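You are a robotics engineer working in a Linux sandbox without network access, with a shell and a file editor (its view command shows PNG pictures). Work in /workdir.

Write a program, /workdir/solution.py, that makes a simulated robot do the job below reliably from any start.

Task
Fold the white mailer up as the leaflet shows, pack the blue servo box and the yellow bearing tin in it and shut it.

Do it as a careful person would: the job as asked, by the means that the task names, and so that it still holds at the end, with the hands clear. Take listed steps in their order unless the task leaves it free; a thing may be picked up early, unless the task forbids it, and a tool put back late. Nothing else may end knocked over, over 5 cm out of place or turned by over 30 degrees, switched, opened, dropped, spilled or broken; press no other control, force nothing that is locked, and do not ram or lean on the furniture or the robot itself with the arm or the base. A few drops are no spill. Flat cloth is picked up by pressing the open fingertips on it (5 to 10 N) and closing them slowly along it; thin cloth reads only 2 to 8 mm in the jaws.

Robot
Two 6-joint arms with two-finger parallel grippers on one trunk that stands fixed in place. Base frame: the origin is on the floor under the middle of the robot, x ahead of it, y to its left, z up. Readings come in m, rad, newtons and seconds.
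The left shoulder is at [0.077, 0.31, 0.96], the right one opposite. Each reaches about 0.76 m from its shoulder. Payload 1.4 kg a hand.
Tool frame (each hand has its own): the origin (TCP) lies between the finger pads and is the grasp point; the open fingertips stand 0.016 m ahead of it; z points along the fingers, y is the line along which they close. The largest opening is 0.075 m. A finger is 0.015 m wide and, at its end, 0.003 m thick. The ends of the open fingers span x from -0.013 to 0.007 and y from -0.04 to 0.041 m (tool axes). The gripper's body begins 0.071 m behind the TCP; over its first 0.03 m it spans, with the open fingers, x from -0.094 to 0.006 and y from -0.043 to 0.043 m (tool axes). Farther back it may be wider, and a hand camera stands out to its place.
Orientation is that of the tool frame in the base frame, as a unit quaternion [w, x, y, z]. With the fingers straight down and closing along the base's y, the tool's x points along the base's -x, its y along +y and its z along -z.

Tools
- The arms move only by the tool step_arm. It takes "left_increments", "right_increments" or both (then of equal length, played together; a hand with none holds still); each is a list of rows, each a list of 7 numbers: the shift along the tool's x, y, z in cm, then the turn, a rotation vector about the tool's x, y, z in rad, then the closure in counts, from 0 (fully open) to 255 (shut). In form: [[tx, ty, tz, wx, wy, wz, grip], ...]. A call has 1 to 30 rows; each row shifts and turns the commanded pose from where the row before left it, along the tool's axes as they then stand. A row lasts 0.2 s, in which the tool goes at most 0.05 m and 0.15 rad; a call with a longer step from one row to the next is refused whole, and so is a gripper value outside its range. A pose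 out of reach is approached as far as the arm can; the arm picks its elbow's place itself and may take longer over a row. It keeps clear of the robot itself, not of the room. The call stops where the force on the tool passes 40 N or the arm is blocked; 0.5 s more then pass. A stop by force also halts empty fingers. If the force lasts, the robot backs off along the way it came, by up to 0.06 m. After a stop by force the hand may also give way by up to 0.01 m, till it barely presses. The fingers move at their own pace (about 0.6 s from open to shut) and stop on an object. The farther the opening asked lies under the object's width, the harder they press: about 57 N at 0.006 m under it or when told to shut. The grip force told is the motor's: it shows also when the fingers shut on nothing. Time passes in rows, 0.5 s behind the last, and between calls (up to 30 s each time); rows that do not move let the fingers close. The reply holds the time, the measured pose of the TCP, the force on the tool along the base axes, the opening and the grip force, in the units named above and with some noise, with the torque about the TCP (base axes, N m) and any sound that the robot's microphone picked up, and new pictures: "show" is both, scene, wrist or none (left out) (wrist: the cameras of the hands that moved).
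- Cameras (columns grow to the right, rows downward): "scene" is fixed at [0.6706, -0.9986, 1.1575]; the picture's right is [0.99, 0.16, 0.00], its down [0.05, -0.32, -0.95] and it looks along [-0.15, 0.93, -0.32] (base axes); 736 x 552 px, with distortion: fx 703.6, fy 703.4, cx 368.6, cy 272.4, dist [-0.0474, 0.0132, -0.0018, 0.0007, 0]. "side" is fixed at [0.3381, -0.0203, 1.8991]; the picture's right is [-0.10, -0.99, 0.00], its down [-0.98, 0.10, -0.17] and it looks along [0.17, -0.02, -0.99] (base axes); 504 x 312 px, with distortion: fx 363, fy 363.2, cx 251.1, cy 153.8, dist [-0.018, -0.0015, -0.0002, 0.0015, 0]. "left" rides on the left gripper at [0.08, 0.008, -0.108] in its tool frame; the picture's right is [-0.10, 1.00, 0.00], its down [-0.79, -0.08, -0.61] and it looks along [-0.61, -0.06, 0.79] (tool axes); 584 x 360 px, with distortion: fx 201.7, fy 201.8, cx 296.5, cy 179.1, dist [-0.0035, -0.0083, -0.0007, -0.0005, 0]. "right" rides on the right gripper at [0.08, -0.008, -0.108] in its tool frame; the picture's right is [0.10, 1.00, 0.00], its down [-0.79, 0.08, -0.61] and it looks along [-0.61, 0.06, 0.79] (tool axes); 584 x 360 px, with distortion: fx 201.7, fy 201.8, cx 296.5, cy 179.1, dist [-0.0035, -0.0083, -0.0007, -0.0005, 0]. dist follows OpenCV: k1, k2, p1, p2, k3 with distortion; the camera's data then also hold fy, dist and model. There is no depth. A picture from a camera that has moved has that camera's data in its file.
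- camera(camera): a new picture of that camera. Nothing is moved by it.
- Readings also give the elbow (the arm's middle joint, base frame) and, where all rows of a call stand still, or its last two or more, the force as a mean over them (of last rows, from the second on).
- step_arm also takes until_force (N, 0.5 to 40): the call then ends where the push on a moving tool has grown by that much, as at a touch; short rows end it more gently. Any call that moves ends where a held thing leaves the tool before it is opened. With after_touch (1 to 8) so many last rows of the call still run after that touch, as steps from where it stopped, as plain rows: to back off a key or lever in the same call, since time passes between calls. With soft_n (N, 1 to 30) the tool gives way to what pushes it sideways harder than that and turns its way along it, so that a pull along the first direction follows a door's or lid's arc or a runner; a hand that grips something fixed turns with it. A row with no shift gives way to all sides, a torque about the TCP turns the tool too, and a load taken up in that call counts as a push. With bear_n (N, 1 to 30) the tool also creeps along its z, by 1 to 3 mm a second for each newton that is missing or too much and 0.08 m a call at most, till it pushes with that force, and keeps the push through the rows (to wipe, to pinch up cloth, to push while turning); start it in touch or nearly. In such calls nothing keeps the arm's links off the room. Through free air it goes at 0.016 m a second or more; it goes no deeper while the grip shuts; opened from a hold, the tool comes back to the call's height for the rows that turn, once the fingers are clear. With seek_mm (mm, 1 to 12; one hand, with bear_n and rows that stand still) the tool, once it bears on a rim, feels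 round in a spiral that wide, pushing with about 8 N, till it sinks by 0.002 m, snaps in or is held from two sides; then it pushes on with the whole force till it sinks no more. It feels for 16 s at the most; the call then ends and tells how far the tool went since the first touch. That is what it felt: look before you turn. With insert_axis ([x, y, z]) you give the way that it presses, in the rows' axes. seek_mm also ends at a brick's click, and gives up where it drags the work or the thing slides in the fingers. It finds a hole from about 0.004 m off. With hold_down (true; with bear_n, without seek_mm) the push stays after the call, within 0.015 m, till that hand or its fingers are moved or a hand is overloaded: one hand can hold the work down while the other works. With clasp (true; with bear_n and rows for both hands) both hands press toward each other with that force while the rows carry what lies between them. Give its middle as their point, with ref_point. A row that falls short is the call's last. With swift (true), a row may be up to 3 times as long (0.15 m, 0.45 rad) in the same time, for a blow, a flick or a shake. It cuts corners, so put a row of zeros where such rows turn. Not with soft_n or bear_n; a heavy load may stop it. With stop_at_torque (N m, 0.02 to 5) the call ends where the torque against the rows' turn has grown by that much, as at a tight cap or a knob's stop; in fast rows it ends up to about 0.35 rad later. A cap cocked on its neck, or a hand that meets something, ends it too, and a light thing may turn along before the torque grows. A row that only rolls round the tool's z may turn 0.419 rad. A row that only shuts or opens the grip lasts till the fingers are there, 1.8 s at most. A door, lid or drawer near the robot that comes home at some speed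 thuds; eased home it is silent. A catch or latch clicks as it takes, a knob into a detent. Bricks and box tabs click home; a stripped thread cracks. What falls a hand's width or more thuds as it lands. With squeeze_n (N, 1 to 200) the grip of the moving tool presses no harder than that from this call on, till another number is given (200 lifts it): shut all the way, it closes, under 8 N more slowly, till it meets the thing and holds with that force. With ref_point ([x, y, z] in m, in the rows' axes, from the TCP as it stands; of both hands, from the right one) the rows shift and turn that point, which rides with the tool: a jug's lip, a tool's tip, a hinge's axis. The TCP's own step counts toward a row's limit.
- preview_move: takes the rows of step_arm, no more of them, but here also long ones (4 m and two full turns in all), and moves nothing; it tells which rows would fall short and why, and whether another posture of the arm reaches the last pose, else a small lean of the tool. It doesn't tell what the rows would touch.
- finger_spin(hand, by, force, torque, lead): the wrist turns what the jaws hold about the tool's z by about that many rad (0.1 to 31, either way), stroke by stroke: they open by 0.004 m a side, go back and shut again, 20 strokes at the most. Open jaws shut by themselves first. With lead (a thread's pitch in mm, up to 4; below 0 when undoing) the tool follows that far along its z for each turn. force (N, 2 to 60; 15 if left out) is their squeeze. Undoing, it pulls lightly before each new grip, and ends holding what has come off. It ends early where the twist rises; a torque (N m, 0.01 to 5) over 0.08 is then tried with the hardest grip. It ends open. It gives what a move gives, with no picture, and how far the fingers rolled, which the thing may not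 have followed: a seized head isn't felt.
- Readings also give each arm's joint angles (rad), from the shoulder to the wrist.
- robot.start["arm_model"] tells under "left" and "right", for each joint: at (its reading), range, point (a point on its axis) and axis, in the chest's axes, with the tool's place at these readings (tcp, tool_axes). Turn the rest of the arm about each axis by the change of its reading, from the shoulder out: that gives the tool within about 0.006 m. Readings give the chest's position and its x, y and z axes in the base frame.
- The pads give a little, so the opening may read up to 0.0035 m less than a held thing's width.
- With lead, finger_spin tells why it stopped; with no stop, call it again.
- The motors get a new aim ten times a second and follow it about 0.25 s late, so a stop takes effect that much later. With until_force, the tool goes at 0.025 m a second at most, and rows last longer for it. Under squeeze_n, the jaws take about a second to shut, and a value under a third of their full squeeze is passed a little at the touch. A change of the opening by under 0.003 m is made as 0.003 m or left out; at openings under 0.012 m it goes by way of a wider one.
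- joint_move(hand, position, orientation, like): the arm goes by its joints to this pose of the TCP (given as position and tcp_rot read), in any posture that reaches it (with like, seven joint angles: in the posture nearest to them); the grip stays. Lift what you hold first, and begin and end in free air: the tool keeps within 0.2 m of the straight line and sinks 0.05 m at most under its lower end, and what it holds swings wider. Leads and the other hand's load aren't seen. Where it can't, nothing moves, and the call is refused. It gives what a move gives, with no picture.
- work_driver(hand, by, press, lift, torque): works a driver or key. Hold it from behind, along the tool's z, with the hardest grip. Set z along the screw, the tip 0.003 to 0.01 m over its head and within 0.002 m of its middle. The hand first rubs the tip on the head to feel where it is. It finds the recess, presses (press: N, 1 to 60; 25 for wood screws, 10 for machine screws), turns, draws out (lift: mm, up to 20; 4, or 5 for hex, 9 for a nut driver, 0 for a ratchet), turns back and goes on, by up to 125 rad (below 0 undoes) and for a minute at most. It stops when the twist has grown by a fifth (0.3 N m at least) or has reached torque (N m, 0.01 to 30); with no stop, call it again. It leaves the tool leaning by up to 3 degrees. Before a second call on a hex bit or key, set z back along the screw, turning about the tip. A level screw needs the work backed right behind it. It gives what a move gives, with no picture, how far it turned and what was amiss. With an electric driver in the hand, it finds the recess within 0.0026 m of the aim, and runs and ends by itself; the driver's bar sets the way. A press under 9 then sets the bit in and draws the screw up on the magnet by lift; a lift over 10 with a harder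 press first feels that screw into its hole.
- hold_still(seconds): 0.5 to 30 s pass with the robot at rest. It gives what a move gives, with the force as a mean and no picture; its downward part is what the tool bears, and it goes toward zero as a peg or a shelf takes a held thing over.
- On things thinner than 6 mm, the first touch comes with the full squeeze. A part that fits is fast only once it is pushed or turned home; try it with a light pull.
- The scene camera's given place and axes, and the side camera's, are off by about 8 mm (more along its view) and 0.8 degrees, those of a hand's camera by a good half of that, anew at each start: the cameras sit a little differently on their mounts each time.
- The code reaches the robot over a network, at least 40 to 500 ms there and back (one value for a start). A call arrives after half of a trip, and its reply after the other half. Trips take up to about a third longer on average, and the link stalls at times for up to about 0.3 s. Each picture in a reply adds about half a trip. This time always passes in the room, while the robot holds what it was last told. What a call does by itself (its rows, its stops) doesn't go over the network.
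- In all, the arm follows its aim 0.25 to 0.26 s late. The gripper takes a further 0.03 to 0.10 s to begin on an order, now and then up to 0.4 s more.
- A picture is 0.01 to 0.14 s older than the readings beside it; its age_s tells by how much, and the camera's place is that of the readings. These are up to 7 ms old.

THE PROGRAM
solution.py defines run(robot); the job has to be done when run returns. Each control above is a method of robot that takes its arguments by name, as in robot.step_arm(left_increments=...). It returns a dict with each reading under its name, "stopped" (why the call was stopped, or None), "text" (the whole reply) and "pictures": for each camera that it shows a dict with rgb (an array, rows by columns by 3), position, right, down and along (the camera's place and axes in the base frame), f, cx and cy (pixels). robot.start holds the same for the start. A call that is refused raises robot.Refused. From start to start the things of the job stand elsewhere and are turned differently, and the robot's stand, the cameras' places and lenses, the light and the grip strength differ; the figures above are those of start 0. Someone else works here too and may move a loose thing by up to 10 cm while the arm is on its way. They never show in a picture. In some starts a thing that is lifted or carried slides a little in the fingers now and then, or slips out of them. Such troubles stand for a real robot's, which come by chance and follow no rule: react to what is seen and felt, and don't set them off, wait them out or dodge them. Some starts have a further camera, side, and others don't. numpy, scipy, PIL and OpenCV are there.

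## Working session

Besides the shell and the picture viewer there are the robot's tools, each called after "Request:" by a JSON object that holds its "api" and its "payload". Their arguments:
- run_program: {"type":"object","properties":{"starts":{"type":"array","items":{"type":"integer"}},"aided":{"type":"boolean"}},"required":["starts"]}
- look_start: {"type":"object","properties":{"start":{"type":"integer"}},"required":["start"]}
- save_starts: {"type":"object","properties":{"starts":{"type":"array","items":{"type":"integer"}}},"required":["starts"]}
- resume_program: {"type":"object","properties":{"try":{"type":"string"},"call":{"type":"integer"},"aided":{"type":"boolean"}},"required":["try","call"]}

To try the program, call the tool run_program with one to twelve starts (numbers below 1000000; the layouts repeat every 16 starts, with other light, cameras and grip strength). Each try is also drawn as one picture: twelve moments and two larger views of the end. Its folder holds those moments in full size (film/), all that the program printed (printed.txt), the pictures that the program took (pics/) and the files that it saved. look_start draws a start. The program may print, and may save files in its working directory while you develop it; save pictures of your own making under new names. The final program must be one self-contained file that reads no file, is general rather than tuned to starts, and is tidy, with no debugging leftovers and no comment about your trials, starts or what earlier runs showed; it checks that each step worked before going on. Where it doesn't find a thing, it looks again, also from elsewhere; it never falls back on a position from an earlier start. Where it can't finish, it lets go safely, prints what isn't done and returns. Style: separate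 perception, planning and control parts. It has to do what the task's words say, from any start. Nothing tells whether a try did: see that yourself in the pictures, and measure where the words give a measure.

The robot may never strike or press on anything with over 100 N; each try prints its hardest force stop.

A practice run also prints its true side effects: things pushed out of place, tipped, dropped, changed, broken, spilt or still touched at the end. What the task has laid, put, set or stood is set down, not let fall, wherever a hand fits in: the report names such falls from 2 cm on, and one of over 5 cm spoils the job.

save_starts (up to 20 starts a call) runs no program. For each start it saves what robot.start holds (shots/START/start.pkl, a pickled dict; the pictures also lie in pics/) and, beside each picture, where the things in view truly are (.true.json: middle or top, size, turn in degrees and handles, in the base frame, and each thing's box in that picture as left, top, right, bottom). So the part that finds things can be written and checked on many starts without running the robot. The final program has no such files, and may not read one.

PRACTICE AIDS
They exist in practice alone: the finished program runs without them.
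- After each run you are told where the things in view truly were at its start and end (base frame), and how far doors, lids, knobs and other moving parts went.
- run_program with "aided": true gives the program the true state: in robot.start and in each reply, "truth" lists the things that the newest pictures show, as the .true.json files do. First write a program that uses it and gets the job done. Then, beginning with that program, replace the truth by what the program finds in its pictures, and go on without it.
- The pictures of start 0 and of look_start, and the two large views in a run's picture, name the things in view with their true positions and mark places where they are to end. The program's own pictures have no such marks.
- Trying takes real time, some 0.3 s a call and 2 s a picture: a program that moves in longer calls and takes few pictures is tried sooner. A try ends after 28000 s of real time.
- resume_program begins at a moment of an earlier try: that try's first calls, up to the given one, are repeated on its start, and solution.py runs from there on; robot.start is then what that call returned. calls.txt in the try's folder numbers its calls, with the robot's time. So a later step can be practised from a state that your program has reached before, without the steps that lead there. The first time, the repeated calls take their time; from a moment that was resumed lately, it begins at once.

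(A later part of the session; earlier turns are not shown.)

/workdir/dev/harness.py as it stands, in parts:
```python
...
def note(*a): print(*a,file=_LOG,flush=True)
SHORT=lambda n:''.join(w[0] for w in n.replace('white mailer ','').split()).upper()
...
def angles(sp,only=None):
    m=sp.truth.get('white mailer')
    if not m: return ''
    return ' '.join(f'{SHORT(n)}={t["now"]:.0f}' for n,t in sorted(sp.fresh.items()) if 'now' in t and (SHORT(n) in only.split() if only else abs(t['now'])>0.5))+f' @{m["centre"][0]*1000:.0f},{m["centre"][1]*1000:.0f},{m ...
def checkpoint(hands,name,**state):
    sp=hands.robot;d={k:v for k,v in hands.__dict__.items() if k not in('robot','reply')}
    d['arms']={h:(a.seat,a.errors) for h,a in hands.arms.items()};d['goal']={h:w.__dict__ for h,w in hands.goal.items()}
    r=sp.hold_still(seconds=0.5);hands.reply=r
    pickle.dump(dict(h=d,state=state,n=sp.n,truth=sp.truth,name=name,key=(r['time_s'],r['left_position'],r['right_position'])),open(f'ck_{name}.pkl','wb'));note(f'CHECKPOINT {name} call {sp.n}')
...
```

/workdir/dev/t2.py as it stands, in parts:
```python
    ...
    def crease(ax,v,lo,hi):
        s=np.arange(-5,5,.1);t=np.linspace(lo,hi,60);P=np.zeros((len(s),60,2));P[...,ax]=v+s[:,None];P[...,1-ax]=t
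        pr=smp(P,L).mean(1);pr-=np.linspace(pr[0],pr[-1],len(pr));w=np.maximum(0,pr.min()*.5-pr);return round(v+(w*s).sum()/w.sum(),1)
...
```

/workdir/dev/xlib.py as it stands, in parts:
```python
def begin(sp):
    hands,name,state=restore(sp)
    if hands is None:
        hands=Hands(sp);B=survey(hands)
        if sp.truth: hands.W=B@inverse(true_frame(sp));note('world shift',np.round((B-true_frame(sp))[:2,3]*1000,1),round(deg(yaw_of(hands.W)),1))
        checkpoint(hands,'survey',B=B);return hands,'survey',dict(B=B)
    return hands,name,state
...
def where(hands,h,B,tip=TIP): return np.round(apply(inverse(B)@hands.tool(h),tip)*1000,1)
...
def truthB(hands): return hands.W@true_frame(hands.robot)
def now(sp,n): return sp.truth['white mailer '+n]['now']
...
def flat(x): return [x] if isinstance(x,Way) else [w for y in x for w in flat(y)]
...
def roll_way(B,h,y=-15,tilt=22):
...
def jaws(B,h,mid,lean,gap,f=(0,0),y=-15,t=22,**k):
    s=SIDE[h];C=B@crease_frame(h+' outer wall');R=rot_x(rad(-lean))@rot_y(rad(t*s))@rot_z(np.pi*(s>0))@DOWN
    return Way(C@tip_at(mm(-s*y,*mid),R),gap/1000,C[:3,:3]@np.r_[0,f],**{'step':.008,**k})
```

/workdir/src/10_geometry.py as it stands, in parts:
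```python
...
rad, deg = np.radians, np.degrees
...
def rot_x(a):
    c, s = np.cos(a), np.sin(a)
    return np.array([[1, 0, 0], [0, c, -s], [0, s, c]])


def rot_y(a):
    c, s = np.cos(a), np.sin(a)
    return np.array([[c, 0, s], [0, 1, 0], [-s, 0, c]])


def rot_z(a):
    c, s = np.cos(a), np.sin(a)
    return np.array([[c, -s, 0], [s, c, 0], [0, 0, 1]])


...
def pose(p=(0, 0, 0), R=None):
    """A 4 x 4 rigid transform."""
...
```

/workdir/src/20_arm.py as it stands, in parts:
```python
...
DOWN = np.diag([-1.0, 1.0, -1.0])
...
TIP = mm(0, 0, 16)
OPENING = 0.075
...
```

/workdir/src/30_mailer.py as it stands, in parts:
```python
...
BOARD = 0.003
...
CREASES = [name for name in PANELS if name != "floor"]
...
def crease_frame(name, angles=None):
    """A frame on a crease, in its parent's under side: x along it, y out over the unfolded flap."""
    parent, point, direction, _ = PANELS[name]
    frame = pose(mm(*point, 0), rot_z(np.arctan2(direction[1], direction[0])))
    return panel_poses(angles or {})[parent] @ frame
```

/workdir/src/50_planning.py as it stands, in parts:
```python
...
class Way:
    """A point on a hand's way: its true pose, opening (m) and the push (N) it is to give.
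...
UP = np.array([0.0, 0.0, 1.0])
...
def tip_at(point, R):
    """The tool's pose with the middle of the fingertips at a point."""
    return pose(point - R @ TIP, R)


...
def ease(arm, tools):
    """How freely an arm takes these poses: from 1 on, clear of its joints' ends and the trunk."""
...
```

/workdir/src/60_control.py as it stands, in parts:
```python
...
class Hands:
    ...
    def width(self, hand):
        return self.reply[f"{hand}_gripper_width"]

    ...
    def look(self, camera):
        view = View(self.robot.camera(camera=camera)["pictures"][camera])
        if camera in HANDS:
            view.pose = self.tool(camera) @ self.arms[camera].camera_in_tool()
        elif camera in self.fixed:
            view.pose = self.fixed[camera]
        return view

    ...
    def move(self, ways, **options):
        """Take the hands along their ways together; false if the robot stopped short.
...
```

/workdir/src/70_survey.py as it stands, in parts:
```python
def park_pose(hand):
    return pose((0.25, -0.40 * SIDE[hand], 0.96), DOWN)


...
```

```bash
cd /workdir; for r in 032 034 036; do echo "== $r"; sed -n '/^def main/,$p' runs/${r}_start2/solution.py; sed 's/  */ /g;s/\[ /[/g' runs/${r}_start2/log.txt | cut -c1-150; done
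```

```text
== 032
def main(sp):
    hands,name,S=begin(sp)
    lift(hands,'right','right wall top',0,.0655);hands.move({'right':park_pose('right')})
    for h,n,al,wd in(('left','left wall top',0,.0655),('left','front wall',.05,.06),('left','left lid wing',.178,.0505)):
        lift(hands,h,n,al,wd)
    hands.move({h:park_pose(h)})
    hands.look('scene');note(angles(sp))
    checkpoint(hands,'scored',B=truthB(hands))
resumed /workdir/runs/027_start2/ck_P.pkl 0.0004
right wall top 0 1 False [1.3 17.5 24. ] 46.2 0.1 RIW=-1 RWT=1 @391,5,-86
 RIW=-1 RWT=1 @391,5,-86
right wall top 0 1 True [2.2 21.7 27.7] 52.5 7.7 RIW=43 RWT=5 @392,9,-86
 RIW=21 RWT=-0 @392,9,-86
left wall top 0 0 False [-1.7 19.7 25.2] 45.7 0.0 LIW=-0 LWT=1 @392,11,-86
 LIW=-0 LWT=1 @393,8,-86
left wall top 0 0 True [-1.5 23.4 29. ] 57.0 6.0 LIW=42 LWT=8 @394,8,-86
 LIW=21 LWT=-0 @395,4,-86
front wall 20 1 True [54.2 20.9 29.3] 54.5 9.9 FW=47 @394,4,-86
 FW=23 @394,4,-86
left lid wing -35 0 True [175.4 15.7 28.1] 44.7 11.8 LLW=48 @395,5,-86
 LLW=24 @395,5,-86
FW=23 LIW=20 RIW=21 @395,5,-86
CHECKPOINT scored call 69
calls 69 real 139
== 034
def main(sp):
    hands,name,S=begin(sp);B=truthB(hands)
    on,off=hold_way(B,(70,-5),leaning(150,38,-90),14)
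    def P(th,x,o,lean,f=1.2,fx=0,b=None,**k):
        return W(B,polar('back wall',x,124,th,o),leaning(10-10*min(th/60,1) if b is None else b,lean,-85),0,f*rot_x(rad(th))@UP+[fx,0,0],**{'step':.012,**k})
    R=leaning(10,52,-85);only='BW L LLW ROW LBE'
    def st(t):
        p=where(hands,'left',B);note(t,p,round(deg(np.arctan2(p[2]-1.5,p[1]-56.5))),angles(sp,only))
    hands.move({'left':[W(B,(-165,180,70),R),W(B,(-160,180,30),R),W(B,(-155,180,10),R,step=.008),W(B,(-155,180,10),R,rest=1)],'right':on})
    hands.move({'left':W(B,(-102,180,10),R,0,(1,0,0),step=.008)});st('in')
    hands.move({'left':[P(12,-98,0,56,fx=1),P(30,-96,0,65,fx=1),P(46,-96,0,68,fx=1)]});st('up')
    sp.hold_still(seconds=2)
    hands.move({'left':[P(25,-100,0,65,0),P(7,-105,0,58,0)]});st('down')
    hands.move({'left':[P(7,-65,0,58,0,fx=.5)]});st('in')
    for th,x,o,l in((20,-60,6,68),(45,-60,8,70),(70,-60,8,65),(90,-60,8,60),(108,-60,8,60)):
        hands.move({'left':P(th,x,o,l)});st(th)
    hands.look('scene')
    sp.hold_still(seconds=3)
    hands.move({'left':[P(th,-60,8,60,0,step=.025) for th in(90,70,50)]});st('back')
    on2,off2=hold_way(B,(145,-20),leaning(172,33,90),15)
    hands.move({'right':off});hands.move({'right':on2});status(hands,B,'held','right')
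    checkpoint(hands,'b105',B=B)
    for th in(70,90,110,130,142,148):
        hands.move({'left':P(th,-60,8,60)});st(th)
    hands.look('scene')
    sp.hold_still(seconds=8)
    hands.move({'left':[P(th,-60,8,60,0,step=.025) for th in(130,110,90,70)]});st('back')
    hands.look('scene');note(angles(sp))
    checkpoint(hands,'b140',B=B)
resumed /workdir/runs/032_start2/ck_scored.pkl 0.0008
in [-105.4 178.6 8.2] 3 BW=0 LBE=0 LLW=46 L=-0 ROW=0 @397,6,-86
up [-99.2 145.6 81.1] 42 BW=36 LBE=0 LLW=42 L=8 ROW=1 @398,6,-86 tilt 1
down [-106.4 180.8 20.3] 9 BW=15 LBE=0 LLW=26 L=1 ROW=1 @398,6,-86
in [-73. 182. 15.6] 6 BW=15 LBE=0 LLW=53 L=1 ROW=1 @399,5,-87
20 [-64.4 176.9 36. ] 16 BW=24 LBE=0 LLW=43 L=2 ROW=1 @401,4,-88
45 [-66.5 154.1 72.5] 36 BW=42 LBE=0 LLW=34 L=6 ROW=1 @401,4,-88 tilt 1
70 [-66.3 106.8 103.9] 64 BW=70 LBE=0 LLW=26 L=6 ROW=2 @401,4,-88 tilt 2
90 [-62.3 66.5 120.5] 85 BW=90 LBE=0 LLW=26 L=6 ROW=1 @401,4,-88
108 [-61.7 28.6 117.5] 104 BW=108 LBE=0 LLW=26 L=6 ROW=1 @401,4,-88
back [-62.7 141.8 91.3] 46 BW=60 LBE=0 LLW=26 L=1 ROW=1 @401,4,-88
held r[143.1 -23.4 3.9] w0/18 F[-1 0 16] BW=60 FW=23 LLW=27 L=1 RIW=21 @401,4,-88
CHECKPOINT b105 call 88
70 [-61.2 103.9 112.9] 67 BW=75 LBE=0 LLW=26 L=1 ROW=2 @401,4,-88 tilt 2
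90 [-60.1 63.6 122.7] 87 BW=93 LBE=0 LLW=26 L=2 ROW=2 @400,4,-88 tilt 2
110 [-62.1 22.3 119.5] 106 BW=111 LBE=0 LLW=26 L=4 ROW=2 @398,5,-87 tilt 2
130 [-60.7 -15.3 101.3] 126 LBE=0 LLW=26 L=5 ROW=-0 @398,5,-87
142 [-60.4 -30.6 87.1] 135 LBE=-1 LLW=26 L=9 ROW=-0 @398,5,-87
148 [-60.3 -37. 78.9] 140 LBE=-4 LLW=26 L=12 ROW=-0 @398,5,-87
back [-61. 107.9 118.2] 66 BW=81 LBE=-1 LLW=26 L=1 ROW=-0 @397,5,-87
BW=81 FW=23 LBE=-1 LLW=26 L=1 RBE=-1 RFE=1 RIW=21 RWT=1 @397,5,-87
CHECKPOINT b140 call 99
calls 99 real 60
== 036
def main(sp):
    hands,name,S=begin(sp);B=truthB(hands);A=ang(sp);L='left'
    hands.move({'right':[up(hands.goal['right'],.01,step=.008),up(hands.goal['right'],.08)],L:W(B,(-190,120,120),leaning(0,55,-85),step=.025)})
    on,off=hold_way(B,(35,20),leaning(165,35,-25),18)
    n='front wall';at=(28,42,20);path=[sweep(B,n,A,40,th,r,o,at,f) for th,r,o,f in((12,74,8,0),(23,55,14,.5),(38,52,13,1.5),(55,50,10,2),(75,49,7,2.3),(95,49,7,2.4),(115,49,7,2.4),(132,49,7,2.4),(140,49,7,4))]
    hands.move({L:[W(B,(-170,-60,120),leaning(10,35,0)),up(path[0],.07),up(path[0],.02),path[0]],'right':on});status(hands,B,'on',*HANDS)
    for w in path[1:]: hands.move({L:w});seen(hands,L,B,n,A,'fw','FW BW')
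    hands.look('scene');sp.hold_still(seconds=6)
    hands.move({L:[sweep(B,n,A,40,th,49,7,at,step=.025) for th in(110,80,65)]});seen(hands,L,B,n,A,'back','FW BW')
    hands.move({L:up(hands.goal[L],.06)})
    checkpoint(hands,'front',B=B);B=truthB(hands);A=ang(sp)
    n='left front ear';path=[sweep(B,n,A,-92,th,40,8,(20-20*min(th/100,1),40,0),f) for th,f in((-20,0),(10,.8),(40,.8),(70,.8),(100,.8),(125,.8),(145,1.5))]
    hands.move({L:[up(path[0],.06),path[0]]})
    for w in path[1:]: hands.move({L:w});seen(hands,L,B,n,A,'ear','FW LFE')
    hands.look('scene');sp.hold_still(seconds=4)
    hands.move({L:[sweep(B,n,A,-92,th,42,8,(0,40,0),step=.025) for th in(110,70)]});seen(hands,L,B,n,A,'back','FW LFE')
    n='left back ear';path=[sweep(B,n,A,92,th,42,8,(b,l,-88),f) for th,b,l,f in((-25,0,50,0),(10,5,50,.8),(40,25,50,.8),(70,40,52,.8),(100,45,56,.8),(125,45,58,.8),(145,45,58,1.5))]
    out=-B[:3,0]
    hands.move({L:[W(B,(-170,0,90),leaning(0,45,-45)),up(up(path[0],.045,out),.03),up(path[0],.03,out),path[0]]})
    for w in path[1:]: hands.move({L:w});seen(hands,L,B,n,A,'ear','BW LBE LLW L')
    hands.look('scene');sp.hold_still(seconds=4)
    hands.move({L:[sweep(B,n,A,92,th,42,8,(40,52,-88),step=.025) for th in(110,70)]+[W(B,(-180,-20,100),leaning(20,45,-60))]});note(angles(sp))
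    checkpoint(hands,'lears',B=B)
resumed /workdir/runs/034_start2/ck_b140.pkl 0.0005
on l[-42.4 -132.8 9.4] w0/0 F[1 1 1] r[35.1 14.2 6.8] w0/18 F[0 0 24] BW=80 FW=23 LBE=-1 L=1 RBE=-1 RFE=1 RIW=21 RWT=1 @397,4,-87
fw al40 r56 th11 BW=80 FW=23 @397,4,-87
fw al40 r55 th24 BW=80 FW=32 @397,4,-87
fw al41 r54 th37 BW=80 FW=44 @397,4,-87
fw al42 r53 th50 BW=80 FW=55 @397,4,-87
fw al41 r51 th69 BW=80 FW=73 @397,4,-87
fw al40 r48 th97 BW=80 FW=99 @397,4,-87
fw al40 r47 th118 BW=80 FW=123 @397,4,-87
fw al39 r47 th128 BW=80 FW=134 @397,4,-87
back al44 r50 th54 BW=80 FW=78 @397,4,-87
CHECKPOINT front call 114
ear al-92 r41 th2 FW=83 LFE=9 @397,4,-87
ear al-91 r43 th17 FW=89 LFE=16 @397,4,-87
ear al-90 r40 th48 FW=85 LFE=54 @397,4,-87
ear al-92 r39 th84 FW=78 LFE=94 @397,4,-87
ear al-94 r38 th112 FW=72 LFE=121 @397,4,-87
ear al-94 r36 th139 FW=69 LFE=142 @397,4,-87
back al-92 r44 th58 FW=68 LFE=82 @397,4,-87
ear al92 r42 th1 BW=83 LBE=11 LLW=26 @397,4,-87
ear al93 r44 th27 BW=84 LBE=36 LLW=26 @397,4,-87
ear al92 r43 th57 BW=84 LBE=66 LLW=26 @397,4,-87
ear al93 r43 th87 BW=83 LBE=95 LLW=26 @397,4,-87
ear al93 r43 th114 BW=73 LBE=116 LLW=26 @397,4,-87
ear al97 r41 th138 BW=70 LBE=134 LLW=26 L=0 @397,4,-87
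BW=70 FW=68 LBE=77 LFE=82 LIW=20 RBE=-1 RWT=1 @397,4,-87
CHECKPOINT lears call 135
calls 135 real 148
```

```bash
cd /workdir; cat >> dev/xlib.py <<'E'
def score_way(crease, along, width, tilt, flip, turn=48, press=18, opening=OPENING, drag=.006):
    R=rot_y(rad(tilt))@rot_z(np.pi*flip)@DOWN
    low=.0063*abs(R[2,0])
    def at(edge,turn,height=0,push=(0,0),jaws=opening,about=0,**pace):
        # turned about the outer finger's tip (about=0) or the inner one's
        tool=tip_at(np.array([along,edge-opening/2,low+(BOARD if about else 0)]),R)
        pivot=np.array([0,edge-about*(opening+.004),BOARD if about else 0])
        return Way(crease@pose(pivot+UP*height)@pose(R=rot_x(rad(turn)))@pose(-pivot)@tool,jaws,crease[:3,:3]@np.r_[0,push],**pace)
    a,b=width+.010,width-drag
    on=[at(a,-8,.06),at(a,-8,.025),at(a,-8,0,(0,-1.5),step=.008,rest=1),at(b,-8,0,(-1.2,-1.2),step=.004,rest=1)]
    down=[at(b,-2.3,0,(-.5,-3),step=.004),at(b,-1.5,0,(0,-press),about=1,rest=1)]
    shut=width-.02
    bite=[at(b,-1.5,0,(0,-press),shut,1,rest=3),at(b,turn,0,(0,-press),shut,1,step=.012)]
    off=[at(b,turn,0,(0,-3),OPENING,1,step=.02,rest=2),at(b,turn,.03,(0,0),OPENING,1,step=.02),at(b,turn/2,.07,(0,0),OPENING,1)]
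    return on,down,bite,off
def score(hands,h,n,al,wd,wait=4,squeeze=6,**k):
    sp=hands.robot;only=' '.join(SHORT(k) for k in CREASES if k.startswith(n) or 'top' in n and k==h+' inner wall')
    def st(t): 
        C=truthB(hands)@crease_frame(n);w=hands.width(h);s=np.sign((C[:3,:3].T@hands.tool(h)[:3,1])[1])
        note(' ',t,'A',where(hands,h,C,TIP-[0,s*w/2,0])[1:],'B',where(hands,h,C,TIP+[0,s*w/2,0])[1:],round(w*1000,1),hands.reply[h+'_gripper_force'],angles(sp,only))
    C=truthB(hands)@crease_frame(n)
    for t,flip in((t,f) for t in sorted(range(-45,46,5),key=abs) for f in((0,1) if h=='left' else (1,0))):
        on,down,bite,off=w=score_way(C,al,wd,t,flip,**k)
        if ease(hands.arms[h],flat(w))>=1: break
    note(n,t,flip)
    hands.move({h:on[:3]},squeeze_n=squeeze);st('land');hands.move({h:on[3:]});st('drag');hands.move({h:down});st('down')
    hands.move({h:bite[0]});st('bite');hands.move({h:bite[1]});st('turn')
    sp.hold_still(seconds=wait)
    hands.move({h:off});note('  ',angles(sp,only))
E
cat > dev/x.py <<'E'
def main(sp):
    hands,name,S=begin(sp)
    score(hands,'right','right wall top',0,.0655);hands.move({'right':park_pose('right')})
    score(hands,'left','left wall top',0,.0655)
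    checkpoint(hands,'sides',B=truthB(hands))
E
dev/mk dev/x.py
```

```text
(no output)
```

Request:
{"api": "resume_program", "payload": {"try": "027_start2", "call": 43, "aided": true}}

```text
start 2: the program ran to its end; ended at 158 s after 16 calls; force stops 0; side effects: none; picture: runs/040_start2/film.png
truly, at the start (base frame, m): white mailer middle [0.41, 0.05, 0.741], turned -77.0 degrees; blue servo box middle [0.467, 0.336, 0.75], turned -33.0 degrees; white mailer inside top [0.414, 0.051, 0.743], turned -77.0 degrees; yellow bearing tin middle [0.488, -0.346, 0.748], turned 44.0 degrees; white mailer right front ear middle [0.354, -0.086, 0.741], turned to -0.0 degrees (shut 90.0, open 0.0); white mailer right outer wall middle [0.438, -0.075, 0.741], turned to -0.0 degrees (shut 90.0, open 0.0); white mailer right wall top middle [0.445, -0.107, 0.741], turned to 0.0 degrees (shut 90.0, open 0.0); white mailer right inner wall middle [0.453, -0.138, 0.741], turned to 0.0 degrees (shut 90.0, open 0.0); white mailer front wall middle [0.326, 0.031, 0.741], turned to 0.0 degrees (shut 90.0, open 0.0); white mailer right back ear middle [0.519, -0.048, 0.741], turned to 0.0 degrees (shut 90.0, open 0.0); white mailer back wall middle [0.494, 0.069, 0.741], turned to -0.0 degrees (shut 90.0, open 0.0); white mailer left front ear middle [0.301, 0.148, 0.741], turned to -0.0 degrees (shut 90.0, open 0.0); white mailer left outer wall middle [0.381, 0.175, 0.741], turned to -0.0 degrees (shut 90.0, open 0.0); white mailer right lid wing middle [0.601, -0.018, 0.741], turned to 0.0 degrees (shut 90.0, open 0.0); white mailer left inner wall middle [0.367, 0.238, 0.741], turned to 0.0 degrees (shut 90.0, open 0.0); white mailer left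 wall top middle [0.374, 0.207, 0.741], turned to 0.0 degrees (shut 90.0, open 0.0)
truly, at the end (base frame, m): white mailer middle [0.394, 0.009, 0.742], turned -86.0 degrees; blue servo box middle [0.467, 0.336, 0.75], turned -33.0 degrees; white mailer inside top [0.398, 0.009, 0.743], turned -86.0 degrees; yellow bearing tin middle [0.488, -0.346, 0.748], turned 44.0 degrees; white mailer left inner wall middle [0.381, 0.199, 0.754], turned to 24.2 degrees (shut 90.0, open 0.0); white mailer left wall top middle [0.383, 0.169, 0.742], turned to 0.8 degrees (shut 90.0, open 0.0); white mailer left outer wall middle [0.386, 0.136, 0.742], turned to -0.0 degrees (shut 90.0, open 0.0); white mailer left front ear middle [0.302, 0.123, 0.742], turned to 0.0 degrees (shut 90.0, open 0.0); white mailer left back ear middle [0.471, 0.134, 0.742], turned to 0.1 degrees (shut 90.0, open 0.0); white mailer left lid wing middle [0.558, 0.129, 0.742], turned to 0.0 degrees (shut 90.0, open 0.0); white mailer front wall middle [0.309, 0.003, 0.742], turned to 0.1 degrees (shut 90.0, open 0.0); white mailer back wall middle [0.48, 0.015, 0.742], turned to 0.0 degrees (shut 90.0, open 0.0); white mailer lid middle [0.564, 0.02, 0.742], turned to -0.0 degrees (shut 90.0, open 0.0); white mailer right outer wall middle [0.403, -0.119, 0.742], turned to 0.0 degrees (shut 90.0, open 0.0); white mailer right front ear middle [0.318, -0.117, 0.742], turned to 0.1 degrees (shut 90.0, open 0.0); white mailer tuck flap middle [0.645, 0.026, 0.742], turned to 0.0 degrees (shut 90.0, open 0.0)
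truly, parts that move: white mailer right front ear turns from 90 (shut) to 0 (open) degrees: -0 at the start, -0 to 0.1 on the way, 0.1 at the end; white mailer right outer wall turns from 90 (shut) to 0 (open) degrees: -0 at the start, -0.1 to -0 on the way, 0 at the end; white mailer right wall top turns from 90 (shut) to 0 (open) degrees: 0 at the start, -0.4 to 0.9 on the way, -0.4 at the end; white mailer right inner wall turns from 90 (shut) to 0 (open) degrees: 0 at the start, 0 to 51.3 on the way, 25.6 at the end; white mailer front wall turns from 90 (shut) to 0 (open) degrees: 0 at the start, 0 to 0.1 on the way, 0.1 at the end; white mailer right back ear turns from 90 (shut) to 0 (open) degrees: 0 at the start, 0 to 0.1 on the way, 0.1 at the end; white mailer back wall turns from 90 (shut) to 0 (open) degrees: -0 at the start, -0 to -0 on the way, 0 at the end; white mailer left front ear turns from 90 (shut) to 0 (open) degrees: -0 at the start, -0 to -0 on the way, 0 at the end
```

```bash
cd /workdir; dev/lg
```

```text
resumed /workdir/runs/027_start2/ck_P.pkl 0.0004
right wall top 0 1
 land A [1.1 10.7] B [75.3 0.2] 75.0 0.0 RIW=0 RWT=0 @391,6,-86
 drag A [-8. 8.7] B [66.6 0.9] 75.0 0.4 RIW=0 RWT=0 @391,6,-86
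 down A [-11.7 3.9] B [62.9 1.8] 74.7 0.0 RIW=0 RWT=1 @391,6,-86
 bite A [-11.9 4.1] B [61.6 1.8] 73.5 9.0 RIW=-0 RWT=1 @391,6,-86
 turn A [7. 9.8] B [41.6 49.6] 52.7 5.9 RIW=51 RWT=1 @391,15,-86
 RIW=26 RWT=-0 @392,19,-86
left wall top -5 0
 land A [3.3 11.8] B [77.3 1.8] 74.7 0.0 LIW=0 LWT=0 @392,19,-86
 drag A [-10. 10.9] B [64.5 1.8] 75.0 0.9 LIW=-0 LWT=0 @393,15,-86
 down A [-11.6 6.1] B [63.4 3.5] 75.0 0.1 LIW=0 LWT=0 @393,15,-86
 bite A [-8. 5.9] B [62.6 3.4] 70.7 6.9 LIW=-0 LWT=1 @393,15,-86
 turn A [3.4 9.9] B [40.8 52.3] 56.5 4.9 LIW=48 LWT=6 @393,11,-86
 LIW=24 LWT=1 @394,9,-86
CHECKPOINT sides call 59
calls 59 real 69
```

```bash
cd /workdir; python3 - <<'E'
s=open('dev/xlib.py').read()
s=s.replace("bite=[at(b,-1.5,0,(0,-press),shut,1,rest=3),at(b,turn,0,(0,-press),shut,1,step=.012)]","bite=[at(b,-1.5,0,(0,-press),shut,1,rest=3)]+[at(b,t,0,(-inward,-press),shut,1,step=.012) for t in(3,7,12,18,26,36,turn)]")
s=s.replace("opening=OPENING, drag=.006)","opening=OPENING, drag=.006,inward=0)")
s=s.replace("hands.move({h:bite[1]});st('turn')","[(hands.move({h:b}),st('turn')) for b in bite[1:]]")
s=s.replace("hands.reply[h+'_gripper_force'],angles(sp,only))\n    C=truthB","hands.reply[h+'_gripper_force'],np.round(C[:3,:3].T@hands.reply[h+'_contact_force'])[1:],angles(sp,only))\n    C=truthB")
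open('dev/xlib.py','w').write(s)
E
cat > dev/x.py <<'E'
def main(sp):
    hands,name,S=begin(sp)
    score(hands,'right','right wall top',0,.0655,press=20,squeeze=4);hands.move({'right':park_pose('right')})
    score(hands,'left','left wall top',0,.0655,press=20,squeeze=6,inward=3)
    checkpoint(hands,'sides',B=truthB(hands))
E
dev/mk dev/x.py
```

```text
(no output)
```

Request:
{"api": "resume_program", "payload": {"try": "027_start2", "call": 43, "aided": true}}

```text
start 2: the program ran to its end; ended at 169 s after 28 calls; force stops 0; side effects: none; picture: runs/041_start2/film.png
truly, at the start (base frame, m): white mailer middle [0.41, 0.05, 0.741], turned -77.0 degrees; blue servo box middle [0.467, 0.336, 0.75], turned -33.0 degrees; white mailer inside top [0.414, 0.051, 0.743], turned -77.0 degrees; yellow bearing tin middle [0.488, -0.346, 0.748], turned 44.0 degrees; white mailer right front ear middle [0.354, -0.086, 0.741], turned to -0.0 degrees (shut 90.0, open 0.0); white mailer right outer wall middle [0.438, -0.075, 0.741], turned to -0.0 degrees (shut 90.0, open 0.0); white mailer right wall top middle [0.445, -0.107, 0.741], turned to 0.0 degrees (shut 90.0, open 0.0); white mailer right inner wall middle [0.453, -0.138, 0.741], turned to 0.0 degrees (shut 90.0, open 0.0); white mailer front wall middle [0.326, 0.031, 0.741], turned to 0.0 degrees (shut 90.0, open 0.0); white mailer right back ear middle [0.519, -0.048, 0.741], turned to 0.0 degrees (shut 90.0, open 0.0); white mailer back wall middle [0.494, 0.069, 0.741], turned to -0.0 degrees (shut 90.0, open 0.0); white mailer left front ear middle [0.301, 0.148, 0.741], turned to -0.0 degrees (shut 90.0, open 0.0); white mailer left outer wall middle [0.381, 0.175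, 0.741], turned to -0.0 degrees (shut 90.0, open 0.0); white mailer right lid wing middle [0.601, -0.018, 0.741], turned to 0.0 degrees (shut 90.0, open 0.0); white mailer left inner wall middle [0.367, 0.238, 0.741], turned to 0.0 degrees (shut 90.0, open 0.0); white mailer left wall top middle [0.374, 0.207, 0.741], turned to 0.0 degrees (shut 90.0, open 0.0)
truly, at the end (base frame, m): white mailer middle [0.395, 0.002, 0.742], turned -86.0 degrees; blue servo box middle [0.467, 0.336, 0.75], turned -33.0 degrees; white mailer inside top [0.399, 0.003, 0.743], turned -86.0 degrees; yellow bearing tin middle [0.488, -0.346, 0.748], turned 44.0 degrees; white mailer left inner wall middle [0.382, 0.191, 0.756], turned to 27.4 degrees (shut 90.0, open 0.0); white mailer left wall top middle [0.384, 0.163, 0.742], turned to 1.3 degrees (shut 90.0, open 0.0); white mailer left outer wall middle [0.386, 0.13, 0.742], turned to -0.0 degrees (shut 90.0, open 0.0); white mailer left front ear middle [0.302, 0.116, 0.742], turned to 0.0 degrees (shut 90.0, open 0.0); white mailer left back ear middle [0.471, 0.128, 0.742], turned to 0.1 degrees (shut 90.0, open 0.0); white mailer left lid wing middle [0.558, 0.122, 0.742], turned to 0.0 degrees (shut 90.0, open 0.0); white mailer front wall middle [0.309, -0.004, 0.742], turned to 0.1 degrees (shut 90.0, open 0.0); white mailer back wall middle [0.481, 0.008, 0.742], turned to 0.0 degrees (shut 90.0, open 0.0); white mailer lid middle [0.565, 0.014, 0.742], turned to 0.0 degrees (shut 90.0, open 0.0); white mailer right outer wall middle [0.404, -0.125, 0.741], turned to 0.0 degrees (shut 90.0, open 0.0); white mailer right inner wall middle [0.408, -0.188, 0.754], turned to 24.4 degrees (shut 90.0, open 0.0); white mailer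 right front ear middle [0.319, -0.123, 0.742], turned to 0.1 degrees (shut 90.0, open 0.0)
truly, parts that move: white mailer right front ear turns from 90 (shut) to 0 (open) degrees: -0 at the start, -0 to 0.1 on the way, 0.1 at the end; white mailer right outer wall turns from 90 (shut) to 0 (open) degrees: -0 at the start, -0.2 to -0 on the way, 0 at the end; white mailer right wall top turns from 90 (shut) to 0 (open) degrees: 0 at the start, 0 to 14.5 on the way, 1 at the end; white mailer right inner wall turns from 90 (shut) to 0 (open) degrees: 0 at the start, 0 to 49.5 on the way, 24.4 at the end; white mailer front wall turns from 90 (shut) to 0 (open) degrees: 0 at the start, 0 to 0.1 on the way, 0.1 at the end; white mailer right back ear turns from 90 (shut) to 0 (open) degrees: 0 at the start, 0 to 0.1 on the way, 0.1 at the end; white mailer back wall turns from 90 (shut) to 0 (open) degrees: -0 at the start, -0 to -0 on the way, 0 at the end; white mailer left front ear turns from 90 (shut) to 0 (open) degrees: -0 at the start, -0 to -0 on the way, 0 at the end
```

```bash
cd /workdir; dev/lg
```

```text
resumed /workdir/runs/027_start2/ck_P.pkl 0.0004
right wall top 0 1
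 land A [1.1 10.7] B [75.3 0.2] 75.0 0.0 [1. 4.] RIW=0 RWT=0 @391,6,-86
 drag A [-8. 8.7] B [66.6 0.9] 75.0 0.4 [4. 4.] RIW=0 RWT=0 @391,6,-86
 down A [-12.5 3.9] B [62.2 1.9] 74.7 0.0 [4. 21.] RIW=0 RWT=1 @391,6,-86
 bite A [-12.1 4. ] B [61.4 2. ] 73.5 6.8 [3. 21.] RIW=-0 RWT=1 @391,6,-86
 turn A [-12.5 4.1] B [60.7 6.4] 73.2 5.7 [5. 22.] RIW=2 RWT=3 @391,6,-86
 turn A [-12.4 4.6] B [60.3 11.5] 73.0 4.4 [5. 21.] RIW=5 RWT=5 @391,6,-86
 turn A [-12.8 4.8] B [58.7 18.4] 72.7 2.7 [5. 22.] RIW=8 RWT=8 @391,6,-86
 turn A [-8. 5.6] B [56.9 25.7] 68.0 9.4 [4. 21.] RIW=12 RWT=11 @391,7,-86
 turn A [-5. 5.8] B [53.7 33.7] 65.0 4.7 [5. 21.] RIW=18 RWT=14 @391,8,-86
 turn A [-2.4 7.4] B [47.2 43.7] 61.5 6.4 [4. 20.] RIW=32 RWT=12 @391,8,-86
 turn A [2.4 9.2] B [39.9 52.1] 57.0 3.7 [6. 19.] RIW=48 RWT=6 @391,10,-86
 RIW=24 RWT=1 @391,12,-86
left wall top -5 0
 land A [5.1 11.8] B [79.2 1.8] 74.7 0.1 [0. 5.] LIW=0 LWT=0 @391,12,-86
 drag A [-7.9 10. ] B [66.7 1.8] 75.0 0.9 [3. 3.] LIW=0 LWT=0 @391,12,-86
 down A [-11.1 5.9] B [63.4 4.1] 74.5 0.1 [4. 23.] LIW=0 LWT=1 @391,12,-86
 bite A [-11. 6.] B [62.7 3.9] 73.7 6.4 [3. 23.] LIW=-0 LWT=1 @391,12,-86
 turn A [-11.1 6.2] B [62.3 9.2] 73.5 6.0 [8. 21.] LIW=3 LWT=3 @392,12,-86
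 turn A [-11.3 6.3] B [61.7 14.3] 73.5 4.6 [9. 22.] LIW=5 LWT=5 @392,12,-86
 turn A [-10.9 6.6] B [60.7 20.8] 73.0 2.0 [7. 21.] LIW=8 LWT=8 @392,12,-86
 turn A [-7.8 7.2] B [58.1 28.5] 69.3 12.1 [7. 22.] LIW=14 LWT=11 @392,12,-86
 turn A [-5.5 7.5] B [53.9 37.4] 66.5 6.4 [8. 22.] LIW=21 LWT=13 @392,12,-86
 turn A [-3.4 9.2] B [47.1 46.9] 63.0 7.7 [9. 19.] LIW=38 LWT=8 @391,12,-86
 turn A [0.5 10.4] B [38.5 54.8] 58.5 4.6 [8. 20.] LIW=53 LWT=5 @392,10,-86
 LIW=27 LWT=1 @395,2,-86
CHECKPOINT sides call 71
calls 71 real 97
```

```bash
cd /workdir; cat >> dev/xlib.py <<'E'
def fing(B,h,I,lean,gap,f=(0,0),y=-15,t=22,**k):
    "by the inner finger's tip"
    return jaws(B,h,np.array(I)+gap/2*np.array([np.cos(rad(lean)),-np.sin(rad(lean))]),lean,gap,f,y,t,**k)
def P2(r,a): return np.array([r*np.cos(rad(a)),r*np.sin(rad(a))])
def inner_tip(hands,h,C):
    w=hands.width(h);s=np.sign((C[:3,:3].T@hands.tool(h)[:3,1])[1]);return where(hands,h,C,TIP-[0,s*w/2,0])[1:],where(hands,h,C,TIP+[0,s*w/2,0])[1:]
E
cat > dev/x.py <<'E'
def main(sp):
    hands,name,S=begin(sp);B=truthB(hands);L='left';C=B@crease_frame('left outer wall');A={}
    def st(t): note(t,*inner_tip(hands,L,C),round(hands.width(L)*1000),hands.reply['left_gripper_force'],angles(sp,'LOW LWT LIW FW BW'))
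    hands.move({L:[fing(B,L,P2(100,75),55,40),fing(B,L,P2(80,68),55,40),fing(B,L,P2(79,82),55,40,(-.8,0))]},squeeze_n=12);st('re')
    for I,lean,gap,f in(((-3,77),55,40,(-2,-.5)),((-9,75),55,36,(-3,-2)),((-14,70),50,34,(-3,-3.5)),((-18,65),45,32,(-2,-4.5)),((-19,58),38,30,(-1.5,-5)),((-18,52),30,25,(-1.5,-5)),((-18,42),12,21,(-1.5,-3)),((-14,30),0,15,(-1,-2))):
        hands.move({L:fing(B,L,I,lean,gap,f)});st(I)
    hands.move({L:jaws(B,L,(-3.5,25),0,0,(0,-3),rest=3)},squeeze_n=12);st('sq12')
    hands.move({L:jaws(B,L,(-3.5,25),0,0,(0,-3),rest=3)},squeeze_n=30);st('sq30')
    hands.look('left')
    hands.move({L:roll_way(B,L)[-1]});st('off');hands.look('left')
    checkpoint(hands,'lside',B=B)
E
dev/mk dev/x.py
```

```text
(no output)
```

Request:
{"api": "resume_program", "payload": {"try": "038_start2", "call": 143, "aided": true}}

```text
start 2: the program ran to its end; ended at 370 s after 15 calls; force stops 0; side effects: parcel is still touched; parcel left inner is still touched; picture: runs/042_start2/film.png
truly, at the start (base frame, m): white mailer middle [0.41, 0.05, 0.741], turned -77.0 degrees; blue servo box middle [0.467, 0.336, 0.75], turned -33.0 degrees; white mailer inside top [0.414, 0.051, 0.743], turned -77.0 degrees; yellow bearing tin middle [0.488, -0.346, 0.748], turned 44.0 degrees; white mailer right front ear middle [0.354, -0.086, 0.741], turned to -0.0 degrees (shut 90.0, open 0.0); white mailer right outer wall middle [0.438, -0.075, 0.741], turned to -0.0 degrees (shut 90.0, open 0.0); white mailer right wall top middle [0.445, -0.107, 0.741], turned to 0.0 degrees (shut 90.0, open 0.0); white mailer right inner wall middle [0.453, -0.138, 0.741], turned to 0.0 degrees (shut 90.0, open 0.0); white mailer front wall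 middle [0.326, 0.031, 0.741], turned to 0.0 degrees (shut 90.0, open 0.0); white mailer right back ear middle [0.519, -0.048, 0.741], turned to 0.0 degrees (shut 90.0, open 0.0); white mailer back wall middle [0.494, 0.069, 0.741], turned to -0.0 degrees (shut 90.0, open 0.0); white mailer left front ear middle [0.301, 0.148, 0.741], turned to -0.0 degrees (shut 90.0, open 0.0); white mailer left outer wall middle [0.381, 0.175, 0.741], turned to -0.0 degrees (shut 90.0, open 0.0); white mailer right lid wing middle [0.601, -0.018, 0.741], turned to 0.0 degrees (shut 90.0, open 0.0); white mailer left inner wall middle [0.367, 0.238, 0.741], turned to 0.0 degrees (shut 90.0, open 0.0); white mailer left wall top middle [0.374, 0.207, 0.741], turned to 0.0 degrees (shut 90.0, open 0.0)
truly, at the end (base frame, m): white mailer middle [0.395, 0.003, 0.741], turned -85.0 degrees; blue servo box middle [0.467, 0.336, 0.75], turned -33.0 degrees; white mailer inside top [0.399, 0.003, 0.743], turned -85.0 degrees; yellow bearing tin middle [0.488, -0.346, 0.748], turned 44.0 degrees; white mailer left inner wall middle [0.386, 0.099, 0.814], turned to 62.0 degrees (shut 90.0, open 0.0); white mailer left wall top middle [0.384, 0.125, 0.799], turned to 28.8 degrees (shut 90.0, open 0.0); white mailer left front ear middle [0.345, 0.098, 0.776], turned to 82.0 degrees (shut 90.0, open 0.0); white mailer back wall middle [0.46, 0.009, 0.77], turned to 73.0 degrees (shut 90.0, open 0.0); white mailer left outer wall middle [0.385, 0.113, 0.768], turned to 65.2 degrees (shut 90.0, open 0.0); white mailer right outer wall middle [0.406, -0.124, 0.742], turned to 0.1 degrees (shut 90.0, open 0.0); white mailer right back ear middle [0.47, -0.111, 0.768], turned to -0.8 degrees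 (shut 90.0, open 0.0); white mailer left back ear middle [0.427, 0.105, 0.776], turned to 80.2 degrees (shut 90.0, open 0.0); white mailer front wall middle [0.33, -0.002, 0.769], turned to 73.1 degrees (shut 90.0, open 0.0); white mailer left lid wing middle [0.467, 0.116, 0.854], turned to 26.3 degrees (shut 90.0, open 0.0); white mailer right front ear middle [0.34, -0.122, 0.768], turned to -0.2 degrees (shut 90.0, open 0.0); white mailer right wall top middle [0.408, -0.157, 0.742], turned to 0.6 degrees (shut 90.0, open 0.0)
truly, parts that move: white mailer right front ear turns from 90 (shut) to 0 (open) degrees: -0 at the start, -0.2 to -0 on the way, -0.2 at the end; white mailer right outer wall turns from 90 (shut) to 0 (open) degrees: -0 at the start, -0 to 0.1 on the way, 0.1 at the end; white mailer right wall top turns from 90 (shut) to 0 (open) degrees: 0 at the start, 0 to 0.6 on the way, 0.6 at the end; white mailer right inner wall turns from 90 (shut) to 0 (open) degrees: 0 at the start, 0 to 0 on the way, 0 at the end; white mailer front wall turns from 90 (shut) to 0 (open) degrees: 0 at the start, 0 to 77.3 on the way, 73.1 at the end; white mailer right back ear turns from 90 (shut) to 0 (open) degrees: 0 at the start, -0.8 to 0 on the way, -0.8 at the end; white mailer back wall turns from 90 (shut) to 0 (open) degrees: -0 at the start, -0 to 76.8 on the way, 73 at the end; white mailer left front ear turns from 90 (shut) to 0 (open) degrees: -0 at the start, -0 to 115.3 on the way, 82 at the end
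```

```bash
cd /workdir; dev/lg
```

```text
resumed /workdir/runs/038_start2/ck_risen.pkl 0.001
re [12.9 78.1] [35.3 46.2] 39 0.0 BW=76 FW=76 LIW=26 LOW=79 LWT=3 @394,3,-85
(-3, 77) [-3. 80.2] [19.1 48.1] 39 0.8 BW=76 FW=76 LIW=26 LOW=90 LWT=3 @394,3,-85
(-9, 75) [-8.8 78.3] [11.6 48.7] 36 0.4 BW=76 FW=76 LIW=30 LOW=93 LWT=8 @394,3,-85
(-14, 70) [-14.4 75.7] [6.6 49.8] 33 0.8 BW=76 FW=76 LIW=39 LOW=95 LWT=16 @394,3,-85
(-18, 65) [-18.3 71.7] [5. 47.6] 34 1.4 BW=75 FW=75 LIW=40 LOW=96 LWT=33 @394,3,-85
(-19, 58) [-21. 65.8] [2.6 46.5] 30 1.2 BW=74 FW=74 LIW=41 LOW=96 LWT=55 @394,3,-85
(-18, 52) [-23.6 65.2] [-2.4 51.5] 25 1.6 BW=74 FW=74 LIW=41 LOW=96 LWT=55 @394,3,-85
(-18, 42) [-22.7 59. ] [-1.8 53.8] 22 4.9 BW=73 FW=73 LIW=81 LOW=94 LWT=41 @394,3,-85
(-14, 30) [-21.7 54. ] [-0.9 53.3] 21 12.6 BW=72 FW=73 LIW=96 LOW=93 LWT=37 @394,3,-85
sq12 [-20.5 53.4] [-0. 52.7] 20 10.7 BW=73 FW=73 LIW=99 LOW=92 LWT=35 @394,3,-85
sq30 [-18.8 53.2] [0.2 52.6] 19 26.5 BW=73 FW=73 LIW=106 LOW=92 LWT=31 @395,3,-85
off [-16.6 86.4] [13.4 86.4] 30 0.0 BW=73 FW=73 LIW=62 LOW=65 LWT=29 @395,3,-85
CHECKPOINT lside call 158
calls 158 real 34
```

```bash
cd /workdir; cat >> dev/xlib.py <<'E'
def strad(B,h,o,beta,s,gap,c=0,f=(0,0),**k):
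    return jaws(B,h,P2(59,o)+[0,1.5]-P2(s,beta)+P2(c,beta-90),90-beta,gap,f,**k)
E
cat > dev/x.py <<'E'
def main(sp):
    hands,name,S=begin(sp);B=truthB(hands);L='left';C=B@crease_frame('left outer wall');A={}
    def st(t): note(t,*inner_tip(hands,L,C),round(hands.width(L)*1000),hands.reply['left_gripper_force'],angles(sp,'LOW LWT LIW FW BW LFE LBE'))
    hands.move({L:[fing(B,L,P2(103,70),55,40),fing(B,L,P2(108,45),55,10,step=.02),fing(B,L,P2(150,50),45,10,step=.02)]},squeeze_n=25);st('re')
    o=now(sp,'left outer wall')
    hands.move({L:[strad(B,L,o,o+22,-78,40,step=.02),strad(B,L,o,o+22,7,40,step=.012)]});st('in')
    hands.move({L:strad(B,L,o,o+35,7,25)});st('in')
    hands.move({L:strad(B,L,o,o+40,5,0,rest=3)});st('sq');hands.look('left')
    for oo,b in((35,95),(28,105),(22,117)):
        hands.move({L:strad(B,L,oo,b,2,0,f=P2(2,oo-90))});st((oo,b))
    sp.hold_still(seconds=3);hands.look('left')
    hands.move({L:[strad(B,L,25,100,0,35,rest=2),strad(B,L,25,90,-80,35,step=.02)]});st('off')
    checkpoint(hands,'prefold',B=B)
    hands.move({L:[fing(B,L,(85,100),50,0,step=.02),fing(B,L,(80,70),50,0,step=.02)]});st('out')
    for I,lean,gap,f in(((45,85),55,20,(-.5,0)),((5,92),55,40,(-.8,0)),((-28,88),55,58,(-.8,-.6)),((-41,70),45,60,(0,-1.2)),((-43,50),22,50,(0,-1.2)),((-35,34),8,38,(0,-1.2)),((-22,25),0,25,(0,-1.2))):
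        hands.move({L:fing(B,L,I,lean,gap,f)},squeeze_n=12);st(I)
    hands.move({L:jaws(B,L,(-3.5,23),0,0,(0,-3),rest=3)},squeeze_n=12);st('sq12')
    hands.move({L:jaws(B,L,(-3.5,23),0,0,(0,-3),rest=3)},squeeze_n=30);st('sq30')
    hands.look('left')
    hands.move({L:roll_way(B,L)[-1]});st('off');hands.look('left')
    checkpoint(hands,'lside',B=B)
E
dev/mk dev/x.py
```

```text
(no output)
```

Request:
{"api": "resume_program", "payload": {"try": "038_start2", "call": 143, "aided": true}}

```text
start 2: the program ran to its end; ended at 393 s after 26 calls; force stops 0; side effects: parcel is still touched; parcel left inner is still touched; picture: runs/043_start2/film.png
truly, at the start (base frame, m): white mailer middle [0.41, 0.05, 0.741], turned -77.0 degrees; blue servo box middle [0.467, 0.336, 0.75], turned -33.0 degrees; white mailer inside top [0.414, 0.051, 0.743], turned -77.0 degrees; yellow bearing tin middle [0.488, -0.346, 0.748], turned 44.0 degrees; white mailer right front ear middle [0.354, -0.086, 0.741], turned to -0.0 degrees (shut 90.0, open 0.0); white mailer right outer wall middle [0.438, -0.075, 0.741], turned to -0.0 degrees (shut 90.0, open 0.0); white mailer right wall top middle [0.445, -0.107, 0.741], turned to 0.0 degrees (shut 90.0, open 0.0); white mailer right inner wall middle [0.453, -0.138, 0.741], turned to 0.0 degrees (shut 90.0, open 0.0); white mailer front wall middle [0.326, 0.031, 0.741], turned to 0.0 degrees (shut 90.0, open 0.0); white mailer right back ear middle [0.519, -0.048, 0.741], turned to 0.0 degrees (shut 90.0, open 0.0); white mailer back wall middle [0.494, 0.069, 0.741], turned to -0.0 degrees (shut 90.0, open 0.0); white mailer left front ear middle [0.301, 0.148, 0.741], turned to -0.0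 degrees (shut 90.0, open 0.0); white mailer left outer wall middle [0.381, 0.175, 0.741], turned to -0.0 degrees (shut 90.0, open 0.0); white mailer right lid wing middle [0.601, -0.018, 0.741], turned to 0.0 degrees (shut 90.0, open 0.0); white mailer left inner wall middle [0.367, 0.238, 0.741], turned to 0.0 degrees (shut 90.0, open 0.0); white mailer left wall top middle [0.374, 0.207, 0.741], turned to 0.0 degrees (shut 90.0, open 0.0)
truly, at the end (base frame, m): white mailer middle [0.395, 0.003, 0.741], turned -85.0 degrees; blue servo box middle [0.467, 0.336, 0.75], turned -33.0 degrees; white mailer inside top [0.399, 0.004, 0.743], turned -85.0 degrees; yellow bearing tin middle [0.488, -0.346, 0.748], turned 44.0 degrees; white mailer left inner wall middle [0.387, 0.095, 0.812], turned to 24.2 degrees (shut 90.0, open 0.0); white mailer left wall top middle [0.385, 0.123, 0.798], turned to 65.7 degrees (shut 90.0, open 0.0); white mailer left front ear middle [0.349, 0.098, 0.774], turned to 82.7 degrees (shut 90.0, open 0.0); white mailer back wall middle [0.456, 0.009, 0.771], turned to 80.0 degrees (shut 90.0, open 0.0); white mailer left outer wall middle [0.385, 0.113, 0.769], turned to 65.7 degrees (shut 90.0, open 0.0); white mailer right outer wall middle [0.406, -0.124, 0.742], turned to 0.1 degrees (shut 90.0, open 0.0); white mailer left back ear middle [0.423, 0.104, 0.774], turned to 83.4 degrees (shut 90.0, open 0.0); white mailer right back ear middle [0.467, -0.111, 0.769], turned to -0.8 degrees (shut 90.0, open 0.0); white mailer front wall middle [0.333, -0.002, 0.77], turned to 78.6 degrees (shut 90.0, open 0.0); white mailer left lid wing middle [0.453, 0.115, 0.856], turned to 26.3 degrees (shut 90.0, open 0.0); white mailer right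 front ear middle [0.343, -0.121, 0.769], turned to -0.2 degrees (shut 90.0, open 0.0); white mailer right wall top middle [0.409, -0.157, 0.742], turned to 0.6 degrees (shut 90.0, open 0.0)
truly, parts that move: white mailer right front ear turns from 90 (shut) to 0 (open) degrees: -0 at the start, -0.2 to -0 on the way, -0.2 at the end; white mailer right outer wall turns from 90 (shut) to 0 (open) degrees: -0 at the start, -0 to 0.1 on the way, 0.1 at the end; white mailer right wall top turns from 90 (shut) to 0 (open) degrees: 0 at the start, 0 to 0.6 on the way, 0.6 at the end; white mailer right inner wall turns from 90 (shut) to 0 (open) degrees: 0 at the start, 0 to 0 on the way, 0 at the end; white mailer front wall turns from 90 (shut) to 0 (open) degrees: 0 at the start, 0 to 84.4 on the way, 78.6 at the end; white mailer right back ear turns from 90 (shut) to 0 (open) degrees: 0 at the start, -0.8 to 0 on the way, -0.8 at the end; white mailer back wall turns from 90 (shut) to 0 (open) degrees: -0 at the start, -0 to 84.5 on the way, 80 at the end; white mailer left front ear turns from 90 (shut) to 0 (open) degrees: -0 at the start, -0 to 133.8 on the way, 82.7 at the end
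```

```bash
cd /workdir; dev/lg
```

```text
resumed /workdir/runs/038_start2/ck_risen.pkl 0.001
re [96.3 117.6] [104.8 109.2] 12 0.0 BW=77 FW=77 LIW=22 LOW=38 LWT=1 @394,3,-85
in [26.8 43.2] [61.5 23.2] 40 0.2 BW=77 FW=77 LBE=77 LFE=82 LIW=22 LOW=38 LWT=1 @394,3,-85
in [33. 36.9] [57. 29.7] 25 0.3 BW=77 FW=77 LBE=77 LFE=82 LIW=22 LOW=39 LWT=1 @394,3,-85
sq [38.7 38.4] [46.1 36.8] 8 22.9 BW=77 FW=77 LBE=77 LFE=82 LIW=13 LOW=40 LWT=32 @394,3,-85
(35, 95) [33.5 44.9] [39.5 45.1] 6 28.3 BW=77 FW=77 LBE=77 LFE=82 LIW=4 LOW=51 LWT=42 @394,3,-85
(28, 105) [45. 30.7] [52.7 32.6] 8 26.7 BW=77 FW=77 LBE=77 LFE=82 LIW=4 LOW=29 LWT=78 @394,3,-85
(22, 117) [55.6 23.1] [58.2 24.5] 3 22.0 BW=77 FW=77 LBE=77 LFE=82 LIW=17 LOW=16 LWT=86 @394,3,-85
off [37.9 106.3] [72.9 106.5] 35 0.0 BW=77 FW=78 LBE=77 LFE=82 LIW=18 LOW=25 LWT=48 @394,3,-85
CHECKPOINT prefold call 155
out [81.1 68.9] [81.1 68.9] 0 0.0 BW=77 FW=78 LBE=77 LFE=82 LIW=18 LOW=25 LWT=48 @394,3,-85
(45, 85) [44.8 84.9] [56.3 68.5] 20 0.1 BW=77 FW=78 LBE=77 LFE=82 LIW=18 LOW=36 LWT=48 @395,3,-85
(5, 92) [5.2 97.7] [27.6 64.5] 40 0.1 BW=76 FW=78 LBE=78 LFE=82 LIW=20 LOW=55 LWT=63 @395,3,-85
(-28, 88) [-38.1 115.3] [-9.9 65.5] 57 0.0 BW=81 FW=81 LBE=130 LFE=127 LIW=16 LOW=89 LWT=79 @395,3,-85
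(-41, 70) [-53.6 111.6] [-18. 64.] 60 0.1 BW=84 FW=84 LBE=136 LFE=134 LIW=15 LOW=94 LWT=78 @395,3,-85
(-43, 50) [-63.9 87. ] [-21.5 63.9] 48 0.1 BW=84 FW=84 LBE=135 LFE=133 LIW=16 LOW=93 LWT=78 @395,3,-85
(-35, 34) [-58.5 72.1] [-21.4 63.2] 38 0.1 BW=84 FW=84 LBE=135 LFE=133 LIW=16 LOW=93 LWT=78 @395,3,-85
(-22, 25) [-47.3 64.6] [-21.9 62.4] 26 0.0 BW=84 FW=84 LBE=134 LFE=133 LIW=16 LOW=93 LWT=78 @395,3,-85
sq12 [-23. 62.3] [-23. 62.3] 0 36.5 BW=84 FW=84 LBE=134 LFE=132 LIW=18 LOW=93 LWT=77 @395,3,-85
sq30 [-22.9 62.2] [-22.9 62.2] 0 36.3 BW=84 FW=84 LBE=134 LFE=132 LIW=19 LOW=93 LWT=77 @395,3,-85
off [-21.1 85.7] [8.9 85.4] 30 0.1 BW=80 FW=79 LBE=83 LFE=83 LIW=24 LOW=66 LWT=66 @395,3,-85
CHECKPOINT lside call 169
calls 169 real 61
```

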